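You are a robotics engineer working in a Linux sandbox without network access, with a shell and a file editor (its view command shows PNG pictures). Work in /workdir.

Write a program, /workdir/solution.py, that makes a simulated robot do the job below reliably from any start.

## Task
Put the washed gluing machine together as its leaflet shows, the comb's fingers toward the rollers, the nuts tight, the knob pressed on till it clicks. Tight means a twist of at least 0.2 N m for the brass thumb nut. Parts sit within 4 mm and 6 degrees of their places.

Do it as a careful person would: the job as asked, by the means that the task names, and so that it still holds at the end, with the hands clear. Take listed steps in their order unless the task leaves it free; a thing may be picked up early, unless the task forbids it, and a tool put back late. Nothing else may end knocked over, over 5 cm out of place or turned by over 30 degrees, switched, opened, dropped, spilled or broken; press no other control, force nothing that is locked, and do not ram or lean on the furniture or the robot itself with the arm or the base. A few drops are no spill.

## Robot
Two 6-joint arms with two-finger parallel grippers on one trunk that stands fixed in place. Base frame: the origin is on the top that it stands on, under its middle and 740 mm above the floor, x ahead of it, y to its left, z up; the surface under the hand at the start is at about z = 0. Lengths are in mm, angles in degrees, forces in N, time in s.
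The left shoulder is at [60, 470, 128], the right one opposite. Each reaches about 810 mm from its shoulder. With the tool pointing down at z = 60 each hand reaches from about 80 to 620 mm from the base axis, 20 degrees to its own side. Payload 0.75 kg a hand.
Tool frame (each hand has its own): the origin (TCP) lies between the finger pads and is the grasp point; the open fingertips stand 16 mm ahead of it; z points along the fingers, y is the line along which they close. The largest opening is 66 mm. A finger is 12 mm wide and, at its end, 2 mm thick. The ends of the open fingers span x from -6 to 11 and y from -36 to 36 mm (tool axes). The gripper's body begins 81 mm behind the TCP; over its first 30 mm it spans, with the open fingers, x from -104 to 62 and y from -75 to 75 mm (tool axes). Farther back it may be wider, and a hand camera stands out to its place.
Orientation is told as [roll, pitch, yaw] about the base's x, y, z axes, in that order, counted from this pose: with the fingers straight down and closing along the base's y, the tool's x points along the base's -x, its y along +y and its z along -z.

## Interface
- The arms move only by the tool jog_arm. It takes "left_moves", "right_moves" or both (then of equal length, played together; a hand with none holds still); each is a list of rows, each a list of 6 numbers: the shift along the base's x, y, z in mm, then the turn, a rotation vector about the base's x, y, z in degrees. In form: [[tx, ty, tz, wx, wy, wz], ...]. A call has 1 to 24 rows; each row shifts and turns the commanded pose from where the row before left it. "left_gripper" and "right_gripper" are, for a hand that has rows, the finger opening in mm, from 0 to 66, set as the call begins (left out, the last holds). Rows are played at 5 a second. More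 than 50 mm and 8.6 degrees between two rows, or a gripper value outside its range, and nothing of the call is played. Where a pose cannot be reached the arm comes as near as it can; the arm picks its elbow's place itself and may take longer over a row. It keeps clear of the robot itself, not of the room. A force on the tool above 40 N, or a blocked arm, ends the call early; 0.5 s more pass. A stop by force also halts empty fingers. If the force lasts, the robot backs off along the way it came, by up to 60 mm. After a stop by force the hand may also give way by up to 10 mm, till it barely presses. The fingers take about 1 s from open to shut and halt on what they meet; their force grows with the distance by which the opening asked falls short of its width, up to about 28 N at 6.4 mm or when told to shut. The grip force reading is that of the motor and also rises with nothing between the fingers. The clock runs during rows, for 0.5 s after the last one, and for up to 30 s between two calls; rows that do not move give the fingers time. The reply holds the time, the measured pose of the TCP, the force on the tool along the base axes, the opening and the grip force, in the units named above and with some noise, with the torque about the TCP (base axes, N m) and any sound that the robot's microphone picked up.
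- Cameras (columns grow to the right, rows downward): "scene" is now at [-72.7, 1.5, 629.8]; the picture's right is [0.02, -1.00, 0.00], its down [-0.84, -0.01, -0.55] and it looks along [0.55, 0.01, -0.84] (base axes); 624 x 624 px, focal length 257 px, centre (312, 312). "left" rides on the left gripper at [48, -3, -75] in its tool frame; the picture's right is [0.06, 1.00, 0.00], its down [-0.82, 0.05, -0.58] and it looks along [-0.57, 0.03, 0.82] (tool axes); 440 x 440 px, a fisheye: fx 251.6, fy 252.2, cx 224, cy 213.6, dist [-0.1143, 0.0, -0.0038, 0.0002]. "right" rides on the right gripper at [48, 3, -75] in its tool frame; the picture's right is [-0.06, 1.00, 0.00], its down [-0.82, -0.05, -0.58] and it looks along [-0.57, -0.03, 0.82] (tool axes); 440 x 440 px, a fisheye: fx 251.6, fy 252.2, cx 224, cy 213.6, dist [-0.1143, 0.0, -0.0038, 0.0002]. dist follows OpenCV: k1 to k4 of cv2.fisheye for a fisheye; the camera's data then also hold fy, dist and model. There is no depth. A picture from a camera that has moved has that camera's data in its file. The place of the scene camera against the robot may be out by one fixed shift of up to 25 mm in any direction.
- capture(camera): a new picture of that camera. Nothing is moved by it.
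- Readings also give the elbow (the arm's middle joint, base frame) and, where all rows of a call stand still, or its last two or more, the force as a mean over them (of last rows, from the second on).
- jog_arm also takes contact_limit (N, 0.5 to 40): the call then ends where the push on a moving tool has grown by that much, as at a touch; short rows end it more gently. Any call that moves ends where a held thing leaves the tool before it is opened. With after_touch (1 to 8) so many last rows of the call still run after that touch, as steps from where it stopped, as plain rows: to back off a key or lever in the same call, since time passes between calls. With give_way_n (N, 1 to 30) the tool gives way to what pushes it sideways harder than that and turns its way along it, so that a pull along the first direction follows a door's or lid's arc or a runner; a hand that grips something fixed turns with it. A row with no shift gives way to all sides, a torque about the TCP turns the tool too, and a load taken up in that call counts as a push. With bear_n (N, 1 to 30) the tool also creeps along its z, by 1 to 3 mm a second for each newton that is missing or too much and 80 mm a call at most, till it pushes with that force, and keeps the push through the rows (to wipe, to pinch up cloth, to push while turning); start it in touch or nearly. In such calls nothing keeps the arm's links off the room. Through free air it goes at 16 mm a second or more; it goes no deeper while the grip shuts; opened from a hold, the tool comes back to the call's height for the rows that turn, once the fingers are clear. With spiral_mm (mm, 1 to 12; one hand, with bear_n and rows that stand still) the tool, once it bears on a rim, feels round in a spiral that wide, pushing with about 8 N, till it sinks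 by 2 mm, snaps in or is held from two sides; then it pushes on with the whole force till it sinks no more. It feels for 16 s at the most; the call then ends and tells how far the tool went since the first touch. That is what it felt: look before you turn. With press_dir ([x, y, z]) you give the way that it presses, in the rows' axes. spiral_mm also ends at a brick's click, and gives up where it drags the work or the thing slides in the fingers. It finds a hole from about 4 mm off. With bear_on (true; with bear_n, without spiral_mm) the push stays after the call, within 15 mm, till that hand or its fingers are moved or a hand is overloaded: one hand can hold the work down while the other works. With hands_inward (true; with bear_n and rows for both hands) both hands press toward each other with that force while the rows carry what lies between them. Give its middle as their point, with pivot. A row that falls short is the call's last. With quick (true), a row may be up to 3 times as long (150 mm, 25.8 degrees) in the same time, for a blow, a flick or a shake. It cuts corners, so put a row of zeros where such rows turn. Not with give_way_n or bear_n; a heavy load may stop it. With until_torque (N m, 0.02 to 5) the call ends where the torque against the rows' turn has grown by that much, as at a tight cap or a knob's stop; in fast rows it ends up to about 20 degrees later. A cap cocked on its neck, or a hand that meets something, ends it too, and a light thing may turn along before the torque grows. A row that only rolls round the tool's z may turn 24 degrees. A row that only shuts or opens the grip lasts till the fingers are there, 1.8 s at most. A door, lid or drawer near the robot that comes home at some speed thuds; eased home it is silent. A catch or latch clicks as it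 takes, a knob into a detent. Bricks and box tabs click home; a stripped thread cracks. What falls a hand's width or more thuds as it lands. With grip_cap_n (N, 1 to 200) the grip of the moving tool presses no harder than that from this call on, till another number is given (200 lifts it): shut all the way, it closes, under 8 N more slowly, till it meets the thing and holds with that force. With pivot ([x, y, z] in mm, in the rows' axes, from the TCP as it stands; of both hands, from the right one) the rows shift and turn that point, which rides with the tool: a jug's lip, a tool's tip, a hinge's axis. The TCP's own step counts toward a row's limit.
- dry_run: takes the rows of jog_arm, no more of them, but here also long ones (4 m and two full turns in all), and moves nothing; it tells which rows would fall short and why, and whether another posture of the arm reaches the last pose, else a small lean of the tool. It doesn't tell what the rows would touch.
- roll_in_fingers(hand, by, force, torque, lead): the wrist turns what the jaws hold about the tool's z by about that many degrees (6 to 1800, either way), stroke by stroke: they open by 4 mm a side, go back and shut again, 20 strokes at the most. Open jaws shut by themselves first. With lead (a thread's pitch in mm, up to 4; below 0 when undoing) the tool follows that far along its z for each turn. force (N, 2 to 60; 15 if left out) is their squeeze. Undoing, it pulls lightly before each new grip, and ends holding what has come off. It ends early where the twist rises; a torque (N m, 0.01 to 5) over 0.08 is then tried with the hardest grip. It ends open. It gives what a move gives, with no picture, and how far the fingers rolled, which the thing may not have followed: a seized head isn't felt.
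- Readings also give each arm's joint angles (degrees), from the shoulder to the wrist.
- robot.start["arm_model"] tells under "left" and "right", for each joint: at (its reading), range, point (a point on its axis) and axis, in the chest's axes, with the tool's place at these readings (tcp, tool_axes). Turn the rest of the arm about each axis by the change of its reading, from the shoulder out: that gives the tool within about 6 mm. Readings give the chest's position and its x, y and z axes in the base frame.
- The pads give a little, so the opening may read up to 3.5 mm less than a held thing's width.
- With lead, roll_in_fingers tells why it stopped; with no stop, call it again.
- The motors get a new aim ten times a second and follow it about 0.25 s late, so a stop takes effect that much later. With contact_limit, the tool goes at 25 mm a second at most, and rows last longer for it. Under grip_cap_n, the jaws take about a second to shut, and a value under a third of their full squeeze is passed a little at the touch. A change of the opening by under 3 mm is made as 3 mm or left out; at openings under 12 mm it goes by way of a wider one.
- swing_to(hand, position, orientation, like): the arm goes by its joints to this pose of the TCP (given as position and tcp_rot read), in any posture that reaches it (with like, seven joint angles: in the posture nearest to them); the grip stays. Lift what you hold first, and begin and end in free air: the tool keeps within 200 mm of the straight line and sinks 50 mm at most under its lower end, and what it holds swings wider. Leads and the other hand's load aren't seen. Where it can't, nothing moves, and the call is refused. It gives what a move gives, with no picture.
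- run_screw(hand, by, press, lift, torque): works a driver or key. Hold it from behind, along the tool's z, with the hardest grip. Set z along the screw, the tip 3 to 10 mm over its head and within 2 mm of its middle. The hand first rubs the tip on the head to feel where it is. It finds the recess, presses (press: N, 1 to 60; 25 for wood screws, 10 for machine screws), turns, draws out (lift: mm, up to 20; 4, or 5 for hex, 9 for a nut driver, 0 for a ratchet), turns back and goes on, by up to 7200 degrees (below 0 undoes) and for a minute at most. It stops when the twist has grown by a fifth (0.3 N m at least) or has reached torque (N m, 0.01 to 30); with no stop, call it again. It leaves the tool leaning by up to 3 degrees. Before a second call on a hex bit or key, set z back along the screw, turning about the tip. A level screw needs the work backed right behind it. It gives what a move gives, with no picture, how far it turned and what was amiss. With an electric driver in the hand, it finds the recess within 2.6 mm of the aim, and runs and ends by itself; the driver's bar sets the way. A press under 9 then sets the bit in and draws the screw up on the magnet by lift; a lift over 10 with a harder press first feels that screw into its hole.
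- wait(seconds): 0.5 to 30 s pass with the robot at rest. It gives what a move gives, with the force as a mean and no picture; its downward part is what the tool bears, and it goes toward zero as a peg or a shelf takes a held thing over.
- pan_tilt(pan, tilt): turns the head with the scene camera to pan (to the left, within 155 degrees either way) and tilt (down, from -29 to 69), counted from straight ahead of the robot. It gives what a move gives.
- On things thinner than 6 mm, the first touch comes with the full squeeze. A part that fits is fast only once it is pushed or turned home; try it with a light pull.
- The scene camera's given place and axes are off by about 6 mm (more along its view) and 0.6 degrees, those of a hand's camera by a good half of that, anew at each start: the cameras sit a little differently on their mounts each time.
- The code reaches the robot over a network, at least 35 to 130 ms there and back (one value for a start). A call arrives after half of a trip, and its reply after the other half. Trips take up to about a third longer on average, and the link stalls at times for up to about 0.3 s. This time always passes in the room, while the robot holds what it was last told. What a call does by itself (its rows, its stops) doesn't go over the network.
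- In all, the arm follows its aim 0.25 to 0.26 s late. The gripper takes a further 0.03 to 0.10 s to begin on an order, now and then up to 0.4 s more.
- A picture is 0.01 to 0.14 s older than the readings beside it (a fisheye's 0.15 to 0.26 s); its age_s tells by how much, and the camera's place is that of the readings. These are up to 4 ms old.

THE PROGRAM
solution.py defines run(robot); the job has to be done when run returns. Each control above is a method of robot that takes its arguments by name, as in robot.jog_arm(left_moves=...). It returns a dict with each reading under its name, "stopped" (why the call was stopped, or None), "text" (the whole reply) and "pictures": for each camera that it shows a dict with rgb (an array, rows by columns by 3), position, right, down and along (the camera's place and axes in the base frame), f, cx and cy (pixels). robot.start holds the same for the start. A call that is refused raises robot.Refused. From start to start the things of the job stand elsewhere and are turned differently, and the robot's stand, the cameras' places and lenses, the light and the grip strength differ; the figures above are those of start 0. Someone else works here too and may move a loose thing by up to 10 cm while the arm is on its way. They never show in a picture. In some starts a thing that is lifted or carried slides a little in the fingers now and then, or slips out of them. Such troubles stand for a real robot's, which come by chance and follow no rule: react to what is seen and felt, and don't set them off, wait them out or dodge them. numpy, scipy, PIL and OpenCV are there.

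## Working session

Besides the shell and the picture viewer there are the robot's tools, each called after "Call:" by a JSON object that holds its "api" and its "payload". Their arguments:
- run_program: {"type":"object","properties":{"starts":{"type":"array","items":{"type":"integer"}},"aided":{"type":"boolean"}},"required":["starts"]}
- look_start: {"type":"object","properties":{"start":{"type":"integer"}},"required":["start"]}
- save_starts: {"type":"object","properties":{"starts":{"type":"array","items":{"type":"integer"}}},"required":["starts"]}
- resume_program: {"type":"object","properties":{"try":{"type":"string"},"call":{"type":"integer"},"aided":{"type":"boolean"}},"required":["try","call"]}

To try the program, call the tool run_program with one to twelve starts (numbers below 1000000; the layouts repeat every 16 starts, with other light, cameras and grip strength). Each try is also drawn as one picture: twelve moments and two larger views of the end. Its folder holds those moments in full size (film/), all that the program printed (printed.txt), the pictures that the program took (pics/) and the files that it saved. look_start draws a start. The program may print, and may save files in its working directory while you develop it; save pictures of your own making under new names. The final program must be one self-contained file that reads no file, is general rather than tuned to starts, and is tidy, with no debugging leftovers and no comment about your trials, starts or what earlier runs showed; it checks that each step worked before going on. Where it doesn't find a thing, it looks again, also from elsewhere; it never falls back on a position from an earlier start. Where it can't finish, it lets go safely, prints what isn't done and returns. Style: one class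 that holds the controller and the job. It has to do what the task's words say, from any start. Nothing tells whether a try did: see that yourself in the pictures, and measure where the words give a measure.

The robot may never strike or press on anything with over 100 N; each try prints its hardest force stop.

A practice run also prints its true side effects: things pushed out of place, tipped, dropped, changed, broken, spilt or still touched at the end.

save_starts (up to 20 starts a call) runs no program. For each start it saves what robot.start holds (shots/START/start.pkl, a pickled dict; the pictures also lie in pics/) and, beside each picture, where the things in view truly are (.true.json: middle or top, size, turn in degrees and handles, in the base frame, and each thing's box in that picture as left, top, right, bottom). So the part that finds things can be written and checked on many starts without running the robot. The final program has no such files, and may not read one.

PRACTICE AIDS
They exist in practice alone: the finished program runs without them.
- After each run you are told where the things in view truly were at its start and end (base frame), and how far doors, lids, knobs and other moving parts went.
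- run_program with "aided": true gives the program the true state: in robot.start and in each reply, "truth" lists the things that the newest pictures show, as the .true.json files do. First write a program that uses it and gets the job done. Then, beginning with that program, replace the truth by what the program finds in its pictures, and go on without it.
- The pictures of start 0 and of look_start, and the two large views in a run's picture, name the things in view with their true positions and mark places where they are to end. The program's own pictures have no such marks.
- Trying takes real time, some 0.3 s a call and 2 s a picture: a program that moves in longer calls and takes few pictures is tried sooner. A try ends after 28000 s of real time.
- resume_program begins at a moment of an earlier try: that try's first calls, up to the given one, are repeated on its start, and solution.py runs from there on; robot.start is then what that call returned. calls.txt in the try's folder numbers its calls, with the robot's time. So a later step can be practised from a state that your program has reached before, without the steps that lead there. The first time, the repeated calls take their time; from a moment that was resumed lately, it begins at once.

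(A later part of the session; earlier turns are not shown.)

```bash
cd /workdir; ls; cat dev/build.sh; dev/build.sh; wc solution.py; awk 'length>120' solution.py | wc -l; grep -n "#dev\|truth\|open(" solution.py | head; python -m pyflakes solution.py 2>&1 | head
```

```text
cache
dev
pics
runs
shots
solution.py
solution_final_ctx11.py
solution_final_ctx14.py
solution_final_ctx14a.py
src
src_bak10
src_bak11
src_bak12
src_bak13
src_bak5
src_bak6
src_bak7
src_bak8
src_bak9
start0
#!/bin/bash
# build.sh exp.py : solution.py = sources + dev harness + experiment ; no argument: the final program
cd /workdir
if [ -z "$1" ]; then cat src/[0-9]*.py | grep -vE '^\s*self\.note\(|#dev$' > solution.py; else cat src/[0-9]*.py dev/harness.py dev/$1 > solution.py; fi
python -c "import ast;ast.parse(open('solution.py').read())"; wc -l solution.py
2170 solution.py
  2170  14370 112125 solution.py
0
python3.13: No module named pyflakes
```

```bash
cd /workdir; sed -n 1,560p solution.py
```

```text
"""Put the gluing machine together with two soft arms and their cameras.

Lengths are in mm and angles in degrees.  Poses are 4 x 4 matrices; "world" is the robot's base
frame, "machine" has its origin on the table under the middle slots, x to the rear, y to the left.
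"""
import contextlib
import functools
import itertools
import math
from types import SimpleNamespace as Record

import cv2
import numpy as np
from scipy.spatial.transform import Rotation

AXES = np.eye(3)
Setback = RuntimeError  # a step did not go as planned and has to be taken up again


# ---------------------------------------------------------------------------------- poses

def rigid(rotation, at=(0, 0, 0)):
    matrix = np.eye(4)
    matrix[:3, :3], matrix[:3, 3] = rotation, at
    return matrix


def spin(axis, angle):
    """Rotation matrix about the x (0), y (1) or z (2) axis."""
    c, s = math.cos(math.radians(angle)), math.sin(math.radians(angle))
    return np.array((((1, 0, 0), (0, c, -s), (0, s, c)), ((c, 0, s), (0, 1, 0), (-s, 0, c)),
                     ((c, -s, 0), (s, c, 0), (0, 0, 1)))[axis])


def pose(x=0, y=0, z=0, roll=0, pitch=0, yaw=0):
    return rigid(spin(2, yaw) @ spin(1, pitch) @ spin(0, roll), (x, y, z))


def inverse(matrix):
    return rigid(matrix[:3, :3].T, -matrix[:3, 3] @ matrix[:3, :3])


def carry(matrix, points):
    return points @ matrix[:3, :3].T + matrix[:3, 3]


def twist(step):
    """The pose made of a shift and a rotation vector."""
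    return rigid(Rotation.from_rotvec(step[3:], degrees=True).as_matrix(), step[:3])


def between(first, second):
    """Shift and rotation vector, in the outer axes, that lead from one pose to another."""
    turn = Rotation.from_matrix(second[:3, :3] @ first[:3, :3].T).as_rotvec(degrees=True)
    return np.r_[second[:3, 3] - first[:3, 3], turn]


def moved(matrix, step):
    """The pose shifted, and turned about its own origin, in the outer axes."""
    return rigid(twist(step)[:3, :3] @ matrix[:3, :3], matrix[:3, 3] + step[:3])


def lifted(matrix, height):
    return rigid(matrix[:3, :3], matrix[:3, 3] + (0, 0, height))


def norm(vector):
    return np.linalg.norm(vector, axis=-1)


def unit(vector):
    return vector / norm(vector)[..., None]


def spread(sigmas, rotation=AXES):
    """Covariance of a small pose change whose deviations are given along the rotation's axes."""
    both = np.kron(np.eye(2), rotation)
    return both @ np.diag(np.square(sigmas)) @ both.T


# ---------------------------------------------------------------------------------- the arms

SHOULDERS = {"left": np.array((60., 470, 128)), "right": np.array((60., -470, 128))}
UPPER_ARM, FOREARM, HAND = 305.94, 300.0, 199.8
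UPPER_CORNERS = np.array(((-22, 40, 0), (-22, -40, 0)))  # of the housing at the upper arm's bend
JOINT_RANGE = np.array(((-135, -62, 14, -100, 14, -168), (135, 78, 150, 100, 121, 168)))
AIM_RANGE = JOINT_RANGE + np.array(((-5,), (5,)))
BENDING = np.array((0, -0.5, 1, 0, -0.5, 0))  # bends the elbow and keeps the direction of arm and hand
FRICTION = np.array((0.28, 0.55, 0.42, 0.12, 0.15, 0.28))  # how far each joint trails its aim
SOFTNESS = np.array((0.72, 0.22, 0.22, 0.75, 0.5, 0.6))  # and how far it gives, per N m
TIP = np.array((3.9, 0, 15.2))  # middle of the fingertips, tool axes
DOWN = pose(pitch=180)


def limbs(hand, q):
    """Elbow, wrist and tool pose at these joint angles."""
    upper = spin(2, q[0]) @ spin(1, q[1])
    fore = upper @ spin(1, q[2])
    elbow = SHOULDERS[hand] + UPPER_ARM * upper[:, 2]
    wrist = elbow + FOREARM * fore[:, 2]
    rotation = fore @ spin(2, q[3]) @ spin(1, q[4]) @ spin(2, q[5])
    return elbow, wrist, rigid(rotation, wrist + HAND * rotation[:, 2])


def forward(hand, q):
    return limbs(hand, q)[2]


def joints(hand, tool):
    """Elbow-up joint angles for a tool pose; out of reach, those of the stretched arm."""
    x, y, z = tool[:3, 3] - HAND * tool[:3, 2] - SHOULDERS[hand]
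    cosine = (x * x + y * y + z * z - UPPER_ARM ** 2 - FOREARM ** 2) / (2 * UPPER_ARM * FOREARM)
    bend = math.acos(min(max(cosine, -1), 1))
    lean = math.atan2(math.hypot(x, y), z) - math.atan2(
        FOREARM * math.sin(bend), UPPER_ARM + FOREARM * math.cos(bend))
    arm = np.degrees((math.atan2(y, x), lean, bend))
    m = (spin(2, arm[0]) @ spin(1, arm[1] + arm[2])).T @ tool[:3, :3]
    return np.r_[arm, np.degrees((math.atan2(m[1, 2], m[0, 2]), math.acos(min(m[2, 2], 1)),
                                  math.atan2(m[2, 1], -m[2, 0])))]


def in_rows(hand, start, end):
    """Joint angles on the way to the end, in steps that are short enough for a row."""
    step = between(forward(hand, start), forward(hand, end))
    turn = norm(step[3:]) / (8.2 if norm(step[:3]) > 1e-6 else 23)
    return np.linspace(start, end, int(max(norm(step[:3]) / 46, turn)) + 2)[1:]


def giving(hand, q, point, force):
    """How far beyond these joint angles the aims must lie for a point of the tool to push with a force."""
    levers = [carry(forward(hand, q + step), point) - carry(forward(hand, q), point) for step in 0.01 * np.eye(6)]
    return SOFTNESS * (np.array(levers) @ force) / math.radians(0.01) / 1000


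def in_range(q):
    return bool(np.all((q > JOINT_RANGE[0]) & (q < JOINT_RANGE[1])))


def confined(q, limits):
    """Joint angles brought within limits; an arm that is stretched too far keeps its direction."""
    return np.clip(q + max(limits[0, 2] - q[2], 0) * BENDING, *limits)


def flexed(q, errors):
    """True joint angles from the motors' readings: offsets plus give under the hand's weight."""
    a, b, c, d = np.radians((q[1], q[1] + q[2], q[3], q[4]))
    weight = (0, math.sin(a) + math.sin(b), math.sin(b), -math.sin(b) * math.sin(c) * math.sin(d),
              math.sin(b) * math.cos(c) * math.cos(d) + math.cos(b) * math.sin(d), 0)
    return q + errors[:6] + errors[6:12] * weight


def finger_section(z, gap):
    """Corners of one finger's cross-section at this z of the tool."""
    back = TIP[2] - z
    near = np.interp(back, (0, 59, 67), (8.7, 20.5, 31.5))
    inner, outer = gap / 2 + 0.1 * back, gap / 2 + min(2.1 + 0.44 * back, 28)
    far = max(-1 - 0.366 * back, -28)
    return np.array(((far, inner, z), (near, inner, z), (near, outer, z), (far, outer, z)))


def grid(*spans, step):
    """Points on the surface of a box."""
    ticks = [np.linspace(a, b, int((b - a) / step) + 2) for a, b in spans]
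    points = np.stack(np.meshgrid(*ticks), -1).reshape(-1, len(spans))
    return points[(np.abs(points[..., None] - np.array(spans)) < 1e-6).any((1, 2))]


HAND_BODY = np.vstack([grid(*box, step=7) for box in (
    ((-24, 26), (-76, 76), (-116, -74)), ((-105, -56), (-23, 23), (-138, -96)),
    ((33, 63), (-14, 14), (-98, -66)))] + [grid((-40, 40), (-35, 35), (-235, -116), step=14)])


@functools.lru_cache(None)
def hand_points(gap):
    """Points all over the gripper, in tool axes."""
    points = [HAND_BODY]
    for z in np.r_[TIP[2] + 0.5, 13:-12:-4, -12:-82:-7]:
        (x0, y0, _), _, (x1, y1, _), _ = finger_section(z, gap)
        ring = grid((x0, x1), (y0, y1), step=3.5 if z > -12 else 6)
        points += [np.c_[ring * (1, side), np.full(len(ring), z)] for side in (1, -1)]
    return np.vstack(points)


# ---------------------------------------------------------------------------------- shapes

def across(axis):
    return [a for a in range(3) if a != axis]


def circle(rod, level, count):
    """Points and tangents on a rod's rim; a rod is (axis, a, b, low, high, radius)."""
    axis, a, b, _, _, radius = rod
    u, v = AXES[across(axis)]
    turn = (np.arange(count)[:, None] + 0.5) * 2 * np.pi / count
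    return ((a + radius * np.cos(turn)) * u + (b + radius * np.sin(turn)) * v + level * AXES[axis],
            np.cos(turn) * v - np.sin(turn) * u)


def line(start, end, step):
    count = max(round(norm(end - start) / step), 1)
    return (start + np.outer((np.arange(count) + 0.5) / count, end - start),
            np.tile(unit(end - start), (count, 1)))


def inside(shape, points):
    def within(rod):
        axis, a, b, low, high, radius = rod
        return ((norm(points[:, across(axis)] - (a, b)) < radius)
                & (points[:, axis] > low) & (points[:, axis] < high))

    solid = ((points[:, None] > shape.boxes[..., 0])
             & (points[:, None] < shape.boxes[..., 1])).all(2).any(1)
    for rod in shape.rods:
        solid |= within(rod)
    for rod in shape.holes:
        solid &= ~within(rod)
    return solid


def make_shape(boxes=(), rods=(), holes=(), lines=(), step=1.5):
    """A solid of boxes and rods less bored holes, with its sharp edges and its convex pieces."""
    def ordered(rod):
        return (*rod[:3], *sorted(rod[3:5]), rod[5])

    def chunks(low, high):
        ticks = np.linspace(low, high, int((high - low) / 45) + 2)
        return list(zip(ticks, ticks[1:]))

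    shape = Record(boxes=np.sort(np.reshape(boxes, (-1, 3, 2)).astype(float)), step=step, pieces=[],
                   rods=[ordered(rod) for rod in rods], holes=[ordered(rod) for rod in holes])
    edges = [line(np.array(a, float), np.array(b, float), step) for a, b in lines]
    for box in shape.boxes:
        corners = np.array(list(itertools.product(*box)))
        edges += [line(a, b, step) for a, b in itertools.combinations(corners, 2)
                  if np.count_nonzero(a != b) == 1]
        shape.pieces += [np.array(list(itertools.product(*spans)))
                         for spans in itertools.product(*(chunks(*span) for span in box))]
    for rod in shape.rods + shape.holes:
        edges += [circle(rod, end, max(round(6.3 * rod[5] / step), 8)) for end in rod[3:5]]
    for rod in shape.rods:
        shape.pieces += [np.vstack([circle(rod, end, 16)[0] for end in ends])
                         for ends in chunks(*rod[3:5])]
    points, tangents = map(np.vstack, zip(*edges))
    u = unit(np.cross(tangents, (0.53, 0.31, 0.79)))
    v = np.cross(tangents, u)
    filled = sum(inside(shape, points + 0.25 * (math.cos(t) * u + math.sin(t) * v)).astype(int)
                 for t in np.arange(16) * np.pi / 8)
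    sharp = (filled % 16 > 0) & (np.abs(filled - 8) > 1)
    shape.points, shape.tangents = points[sharp], tangents[sharp]
    return shape


def outline(shape, eye):
    """Edge points and tangents of a shape, with the rods' contours as seen from the eye."""
    edges = [(shape.points, shape.tangents)]
    for axis, a, b, low, high, radius in shape.rods:
        u, v = AXES[across(axis)]
        da, db = eye @ u - a, eye @ v - b
        for side in (1, -1):
            turn = math.atan2(db, da) + side * math.acos(min(radius / math.hypot(da, db), 1))
            foot = (a + radius * math.cos(turn)) * u + (b + radius * math.sin(turn)) * v
            edges.append(line(foot + low * AXES[axis], foot + high * AXES[axis], shape.step))
    return map(np.vstack, zip(*edges))


def hidden(shape, eye, points, shrink=0.15):
    """Which points the shape hides from the eye."""
    ray = points - eye
    ray[np.abs(ray) < 1e-9] = 1e-9
    mask = np.zeros(len(points), bool)
    for box in shape.boxes:
        near, far = (box[:, 0] + shrink - eye) / ray, (box[:, 1] - shrink - eye) / ray
        enter, leave = np.minimum(near, far).max(1), np.maximum(near, far).min(1)
        mask |= (enter < leave) & (enter < 1) & (leave > 0)
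    for axis, a, b, low, high, radius in shape.rods:
        flat, offset = ray[:, across(axis)], eye[across(axis)] - (a, b)
        square, mixed = (flat * flat).sum(1), flat @ offset
        root = np.sqrt(np.maximum(mixed ** 2 - square * (offset @ offset - (radius - shrink) ** 2), 0))
        near, far = (np.array([[low + shrink], [high - shrink]]) - eye[axis]) / ray[:, axis]
        enter = np.maximum((-mixed - root) / square, np.minimum(near, far))
        leave = np.minimum((root - mixed) / square, np.maximum(near, far))
        mask |= (enter < leave) & (enter < 1) & (leave > 0)
    return mask


# ---------------------------------------------------------------------------------- the machine

SIDES = (1, -1)
PLATE = ((-62, -49.6, 74), (-49.6, -42.4, 56), (-42.4, -34, 74), (-34, -12.6, 111),
         (-12.6, 12.6, 36), (12.6, 34, 111), (34, 37.4, 74), (37.4, 46.6, 48),
         (46.6, 62, 74))  # a side plate's columns: from x, to x, top
FOOT = (72, 125, 8)  # half the depth and width of the frame's foot, and its height
SIDE_PLATES = make_shape([(a, b, 95 * side, 105 * side, FOOT[2], top) for side in SIDES for a, b, top in PLATE],
                         [(2, x, 100 * side, 111, 133.5, 3) for side in SIDES for x in (-25, 25)])
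FRAME = make_shape([((-FOOT[0], FOOT[0]), (-FOOT[1], FOOT[1]), (0, FOOT[2])), *SIDE_PLATES.boxes],
                   SIDE_PLATES.rods, step=2.5)
LABEL = make_shape([(-65, -51, -32, 32, 7, 8)])  # on the foot, and of much the same colour as brass


def make_kind(name, colour, count, shape, plan, rests, grips, flips=(), axis=None, play=(1.5, 1, 1),
              trim=None, stands=None, falls=()):
    """A sort of part.  Its own axes are those of the machine when it is in place.

    The plan is its rough width and length from above.  A rest is its height, roll and pitch as it is
    laid out, and the play is how far these may be off; the stands are the rests in which it may be
    set down, and the falls those in which it may land.  Flips, and turns about the axis, leave the
    part as it was.  The trim is the colour of its thin pieces, and how far along it they reach.
    """
    turns = [np.eye(4)]
    if axis is not None:
        turns = [rigid(spin(axis, angle)) for angle in range(0, 360, 15)]
    for flip in flips:
        turns += [rigid(spin(flip, 180)) @ turn for turn in turns]
    coats = [(colour, shape.pieces)]
    if trim:
        thin = [np.sort(np.ptp(piece, axis=0))[1] < 17 and np.abs(piece[:, 1]).max() < trim[1]
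                for piece in shape.pieces]
        coats = [(tint, [piece for piece, flag in zip(shape.pieces, thin) if flag == wanted])
                 for tint, wanted in ((colour, False), (trim[0], True))]
    rests, stands, falls = ([pose(0, 0, *rest) for rest in group] for group in (rests, stands or rests, falls))
    return Record(name=name, coats=coats, count=count, shape=shape, plan=plan, grips=grips, holds=None,
                  rests=rests, stands=stands, falls=falls, play=play, axis=axis, turns=turns,
                  cloud=np.unique(np.vstack(shape.pieces + [shape.points[::4]]).round(1), axis=0))


def grip(point, closing, width, cost=0, bite=0):
    """The fingertips reach to a point of a part, or a bite beyond it, and close along this direction."""
    return Record(point=point, closing=closing, width=width, cost=cost, bite=bite)


def block(half, grooves):
    """A bearing or a spacer: a core between two flanges, grooved for the shafts."""
    return make_shape(
        [(-12, 12, -5.85, 5.85, -half, half)] + [(-16, 16, 5.85 * s, 9.5 * s, -half, half) for s in SIDES],
        holes=[(1, 0, half * end, -9.5, 9.5, 5.6) for end in grooves],
        lines=[((5.6 * s, -9.5, half * end), (5.6 * s, 9.5, half * end)) for s in SIDES for end in grooves])


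def roller(body, shaft, collars, right_end=-112):
    return make_shape(rods=[(1, 0, 0, -70, 70, body), (1, 0, 0, right_end, -70, shaft), (1, 0, 0, 70, 112, shaft)]
                      + [(1, 0, 0, *collar) for collar in collars], step=2)


X, Y, Z = AXES
BEARING = make_kind(
    "bearing", "yellow", 4, block(8, (1,)), (28, 22), [(8, 0, 0), (8, 180, 0)],
    [grip((0, 0, 0), Y, 19), grip((0, 0, -2.6), Y, 19), grip((0, 0, 0), X, 32, 8)], (2,),
    stands=[(8, 0, 0), (8, 180, 0), (16, 0, 90)], falls=[(16, 0, 90), (9.5, 90, 0)])
SPACER = make_kind(
    "spacer", "pale", 2, block(21, SIDES), (30, 24), [(21, 0, 0)],
    [grip((0, 0, 9), Y, 19), grip((0, 0, 9), X, 32, 8)], (0, 2), falls=[(16, 0, 90), (9.5, 90, 0)])
CAP = make_kind(
    "cap bar", "black", 2,
    make_shape([(-35, 35, -9, 9, -6, 6)], holes=[(2, 25 * s, 0, -6, 6, 4) for s in SIDES]),
    (70, 18), [(6, 0, 0)], [grip((0, 0, 0), Y, 18, bite=1), grip((0, 0, 0), Z, 12, 8)], (0, 2),
    stands=[(6, 0, 0), (13.5, 45, 0)], falls=[(9, 90, 0)])
NUT = make_kind(
    "nut", "yellow", 4,
    make_shape(rods=[(2, 0, 0, -3.5, 6.5, 12.45), (2, 0, 0, -6.5, -3.5, 7)], holes=[(2, 0, 0, -6.5, 6.5, 3.6)]),
    (24, 24), [(6.5, 0, 0)], [grip((0, 0, 1.5), Y, 25.5, 8 - 2 * bite, bite) for bite in (4, 2.4, 0.5)], axis=2,
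    stands=[(6.5, 0, 0), (12.5, 90, 0)], falls=[(6.5, 180, 0), (12.5, 90, 0)])
HUB = make_shape(rods=NUT.shape.rods[1:], step=1)  # a nut's underside
PAN = make_kind(
    "pan", "pale", 1,
    make_shape([(-34, 34, -80, 80, -14, -12)] + [(32 * s, 34 * s, -80, 80, -12, 14) for s in SIDES]
               + [(-32, 32, 78 * s, 80 * s, -12, 14) for s in SIDES], step=2.5),
    (70, 160), [(14, 0, 0)], [grip((33, 0, 0), X, 2)], (2,))
PAN.coats = [("pale", [grid((-34, 34), (-80, 80), (14, 14), step=80)])]  # its outside mirrors the mat
BRASS = make_kind(
    "brass roller", "yellow", 1, roller(25.8, 5, ((86, 90, 8.2), (-90, -86, 8.2), (-114, -112, 8.2)), -128),
    (52, 140), [(38, 0, 0)], [grip((0, 0, 0), X, 52, bite=5)], axis=1, play=(5, 2, 1), trim=("shaft", 200),
    stands=[(26, 0, 0)], falls=[(26, 0, 0)])
STUB = make_shape(rods=BRASS.shape.rods[-1:] + [(1, 0, 0, -128, -114, 5)], step=1)  # its end for the knob
RUBBER = make_kind(
    "rubber roller", "black", 1, roller(16, 5, ((86, 90, 8.2), (-90, -86, 8.2))),
    (32, 140), [(28, 0, 0)], [grip((0, 0, 0), X, 32, bite=5)], (2,), axis=1, play=(5, 2, 1), trim=("shaft", 200),
    stands=[(16, 0, 0)], falls=[(16, 0, 0)])
STEEL = make_kind(
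    "steel roller", "mirror", 1, roller(15, 4, ((90.3, 94.2, 7.3), (-94.2, -90.3, 7.3))),
    (30, 140), [(27, 0, 0)], [grip((0, 0, 0), X, 30, bite=3)], (2,), axis=1, play=(5, 2, 1), trim=("shaft", 200),
    stands=[(15, 0, 0)], falls=[(15, 0, 0)])
BLADES = (-54, -27, 27, 54)  # where the comb has its fingers
COMB = make_kind(
    "comb", "mirror", 1,
    make_shape([(-2.65, 2.65, -111, 111, -11, 11)] + [(-6.3, 6.3, 90.2 * s, 93.5 * s, -11, 11) for s in SIDES]
               + [(2.65, 25, y - 3, y + 3, 1, 3) for y in BLADES], step=2),
    (5, 222), [(13, 0, 0), (24, 0, 0), (10, 0, -90), (15, 0, 44), (18, 0, 130)],
    [grip((0, 0, -2), X, 5.3), grip((10, 0, 2), Y, 60, 25, bite=2), grip((0, 0, 0), Z, 22, 8, bite=1.5)],
    play=(6, 3, 10), trim=("blade", 80),
    stands=[(11, 0, 0), (6.3, 0, -90)], falls=[(11, 180, 0)])
KNOB = make_kind(
    "knob", "black", 1, make_shape(rods=[(1, 0, 0, -14, 14, 20.5)], holes=[(1, 0, 0, 0, 14, 6.2)]),
    (40, 28), [(31, 0, 0)], [grip((0, 0, 0), X, 41, bite=3)], axis=1, play=(3, 3, 1),
    stands=[(20.5, 0, 0)], falls=[(20.5, 0, 0), (14, 90, 0)])
ENDED = (BRASS, KNOB)  # these look much the same either way round, and fit only one way
KINDS = (BRASS, RUBBER, STEEL, PAN, COMB, KNOB, CAP, SPACER, BEARING, NUT)


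def make_step(kind, seat, gates, past=4, rub=False, back=Z, nudge=(0, 0, 0), drop=0, room=0, slack=3,
              lean=(0, 57)):
    """A part and its seat in the machine.

    It goes in against 'back' and may catch at the gates, so far short of its seat; it is through
    one when it is seen 'past' it, and some parts may be rubbed through.  Once in, it is nudged by
    so much.  Where the hand has no room at the seat it is let go 'drop' short of it, give or take
    the slack; the hand's pose is planned 'room' above it, leaning by an angle in the span 'lean'.
    """
    hover = max(gates[0] + 25, 155 - seat[2, 3]) if back[2] else gates[0] + 20
    return Record(kind=kind, seat=seat, gate=gates[0], gates=gates, back=back, hover=hover, past=past, rub=rub,
                  nudge=np.array(nudge), drop=drop, room=room, lean=lean, slack=slack, misses=0)


TIGHT = 0.2  # N m, for a nut
STROKE = 160  # the wrist turns a nut from so far on one side to so far on the other
NUT_PAD = TIP - (3, 0, 0)  # a nut has to be held near the tool's axis
STEPS = (  # in the leaflet's order
    [make_step(BEARING, pose(0, 100 * s, 44), [75], nudge=(0, 4 * s, 0), drop=6, room=8, slack=4.5) for s in SIDES]
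    + [make_step(PAN, pose(0, 0, 22), [8], past=3, drop=1, room=4),
       make_step(BRASS, pose(0, 0, 52), [8.2], past=3, rub=True, slack=5.5),
       make_step(COMB, pose(-46, 0, 67), [18], rub=True),
       make_step(STEEL, pose(42, 0, 52), [29.3], rub=True, drop=14, room=33, slack=7)]
    + [make_step(SPACER, pose(0, 100 * s, 73), [59], nudge=(0, 4 * s, 0)) for s in SIDES]
    + [make_step(RUBBER, pose(0, 0, 94), [8.2], past=3, rub=True, slack=5.5)]
    + [make_step(BEARING, pose(0, 100 * s, 102, roll=180), [17]) for s in SIDES]
    + [make_step(CAP, pose(0, 100 * s, 117), [22.5, 10], rub=True) for s in SIDES]
    + [make_step(NUT, pose(x, 100 * s, 129.5), [11.5], past=1.6, lean=(0, 3)) for s in SIDES for x in (25, -25)]
    + [make_step(KNOB, pose(0, -127, 52), [15], back=-Y, lean=(25, 57))])

# ---------------------------------------------------------------------------------- pictures

MARGIN = 48  # the widest search in a picture, in pixels
GAMMA = 1.8  # a blurred edge lies in its true place only in linear light
BLANK, BURNT, MAT, YELLOW, WOOD, RED, BLACK, DIM, PALE = range(9)  # the tints that pixels are sorted by
EVIDENCE = {"yellow": np.float32((0, 0.1, -1, 1, -0.2, -1, -0.3, -0.3, -0.1)),  # of each tint for a colour
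            "pale": np.float32((0, 0.5, -1, -0.5, -0.7, -1, -0.5, 0.3, 1)),
            "mirror": np.float32((0, 0.9, -0.6, -0.5, -0.5, -1, -0.2, 0.3, 1)),
            "shaft": np.float32((0, 1, -1.5, -0.5, -1, -1, 1, 2, 2)),
            "blade": np.float32((0, 0.5, -2, 5, 0.5, -1, 0, 0, 0)),
            "black": np.float32((0, 0, -1, -1, -0.7, -0.7, 1, 0.7, -0.2))}


def make_view(picture, fingers=None, mat=None):
    """A picture with its lens, its camera's pose as given, and the maps that are read from it."""
    rgb = np.asarray(picture["rgb"], np.float32)
    u, _, v = np.linalg.svd(np.array([picture[k] for k in ("right", "down", "along")], float).T)
    view = Record(pose=rigid(u @ v, picture["position"]), bend=picture.get("dist"), rgb=rgb,
                  focal=np.array((picture["f"], picture.get("fy", picture["f"]))),
                  centre=np.array((picture["cx"], picture["cy"])) - 0.5,
                  light=cv2.GaussianBlur((rgb + 6) ** GAMMA, (0, 0), 0.6))
    view.free = np.zeros(rgb.shape[:2], bool)
    view.free[3:-3, 3:-3] = True
    if view.bend is not None:
        rows, columns = np.indices(view.free.shape)
        view.free &= np.hypot(columns - view.centre[0], rows - view.centre[1]) < 231
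    if fingers:
        view.free &= ~finger_mask(view, *fingers)
    paint(view, mat)
    return view


def paint(view, mat=None):
    """Sort the pixels by their colour beside that of the green mat, and map the edges by direction.

    The mat is the greenest thing in sight, or the one that is like the mat of an earlier view.
    """
    rgb = cv2.GaussianBlur(view.rgb, (0, 0), 0.7) + 12
    logs = np.log(rgb)
    lit = view.free & (rgb[..., 1] > 65) & (rgb.max(2) < 260)
    hues = cv2.blur(logs[..., ::2] - logs[..., 1:2], (5, 5))
    if mat is None:
        alike = lit & (hues[..., 0] < np.percentile(hues[lit, 0], 4) + 0.07)
    else:
        alike = lit & (norm(hues - (mat[::2] - mat[1])) < 0.08)
    view.mat = np.median(logs[alike], 0) if mat is None or alike.sum() > 4000 else mat
    logs -= view.mat
    warm, cool = logs[..., 0] - logs[..., 1], logs[..., 2] - logs[..., 1]
    view.tints = np.select(
        (~view.free,
         (cool < -0.14) & (cool < -0.72 * warm),
         (warm > 0.29) & (cool < -0.2 * warm),
         warm > 0.33,
         logs[..., 1] < -0.85,
         warm + np.maximum(cool, 0) < 0.11,
         rgb.max(2) > 260,
         logs[..., 1] < -0.55),
        (BLANK, YELLOW, WOOD, RED, BLACK, MAT, BURNT, DIM), PALE)
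    soft = cv2.GaussianBlur(16 * np.sqrt(view.rgb + 6), (0, 0), 1)
    right, down = (cv2.Sobel(soft, cv2.CV_32F, *order, scale=1 / 8) for order in ((1, 0), (0, 1)))
    steps = np.array([norm(right * math.cos(t) + down * math.sin(t)) for t in np.arange(8) * np.pi / 8])
    steps = np.maximum(steps - np.roll(steps, 4, 0), 0)
    view.edges = steps / (steps + 6)


def pixels(view, points):
    """Where points in camera axes show."""
    if view.bend is None:
        return points[..., :2] / np.maximum(points[..., 2:], 1) * view.focal + view.centre
    radius = norm(points[..., :2]) + 1e-9
    angle = np.minimum(np.arctan2(radius, points[..., 2]), 1.45)
    bent = angle * np.polyval((*view.bend[::-1], 1), angle * angle)
    return points[..., :2] * (bent / radius)[..., None] * view.focal + view.centre


def project(view, points):
    return pixels(view, carry(inverse(view.pose), points))


def rays(view, places):
    """Unit directions, in camera axes, in which pixels look."""
    flat = (np.asarray(places, float) - view.centre) / view.focal
    bent = norm(flat) + 1e-9
    angle = np.arctan(bent)
    for _ in range(0 if view.bend is None else 12):
        angle = np.minimum(bent / np.polyval((*view.bend[::-1], 1), angle * angle), 1.45)
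    return np.concatenate((flat * (np.sin(angle) / bent)[..., None], np.cos(angle)[..., None]), -1)


def on_level(view, places, height):
    """World points at this height that the pixels show."""
    ray = rays(view, places) @ view.pose[:3, :3].T
    return view.pose[:3, 3] + ray * (height - view.pose[2, 3]) / np.minimum(ray[..., 2:], -0.05)


def sample(mask, places):
    """A picture-sized map at these pixels; zero outside the picture."""
    spots = np.rint(places).astype(int)
    within = ((spots >= 0) & (spots < mask.shape[::-1])).all(-1)
    return mask[spots[..., 1] * within, spots[..., 0] * within] * within


def fill(size, polygons, grow=0):
    mask = np.zeros(size, np.uint8)
    for polygon in polygons:
        cv2.fillConvexPoly(mask, cv2.convexHull(np.rint(polygon * 8).astype(np.int32)), 1, shift=3)
    return cv2.dilate(mask, disc(grow)) > 0


def disc(radius):
    return cv2.getStructuringElement(cv2.MORPH_ELLIPSE, (2 * radius + 1, 2 * radius + 1))


def silhouette(view, shape, place, grow=0):
    seen = inverse(view.pose) @ place
    return fill(view.free.shape, [pixels(view, carry(seen, piece)) for piece in shape.pieces], grow)


def finger_mask(view, mount, gap):
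    levels = (TIP[2], 5, -10, -25, -36, -44, -52, -62, -81)
    pieces = [np.vstack((finger_section(a, gap), finger_section(b, gap))) * (1, side, 1)
              for side in SIDES for a, b in zip(levels, levels[1:])]
    pieces += [np.array(list(itertools.product((-30, 10), (y, y + 20), (-81, -90))))
               for y in range(-80, 80, 20)]
    return fill(view.free.shape, [pixels(view, carry(inverse(mount), p)) for p in pieces], 2)


def edge_peaks(view, points, tangents, reach):
    """Search across model edges (camera axes) for steps in colour.

    Gives the steps' offsets in pixels and their signed sizes, how each offset changes when its
    point moves, and the edge's pixels per mm.
```

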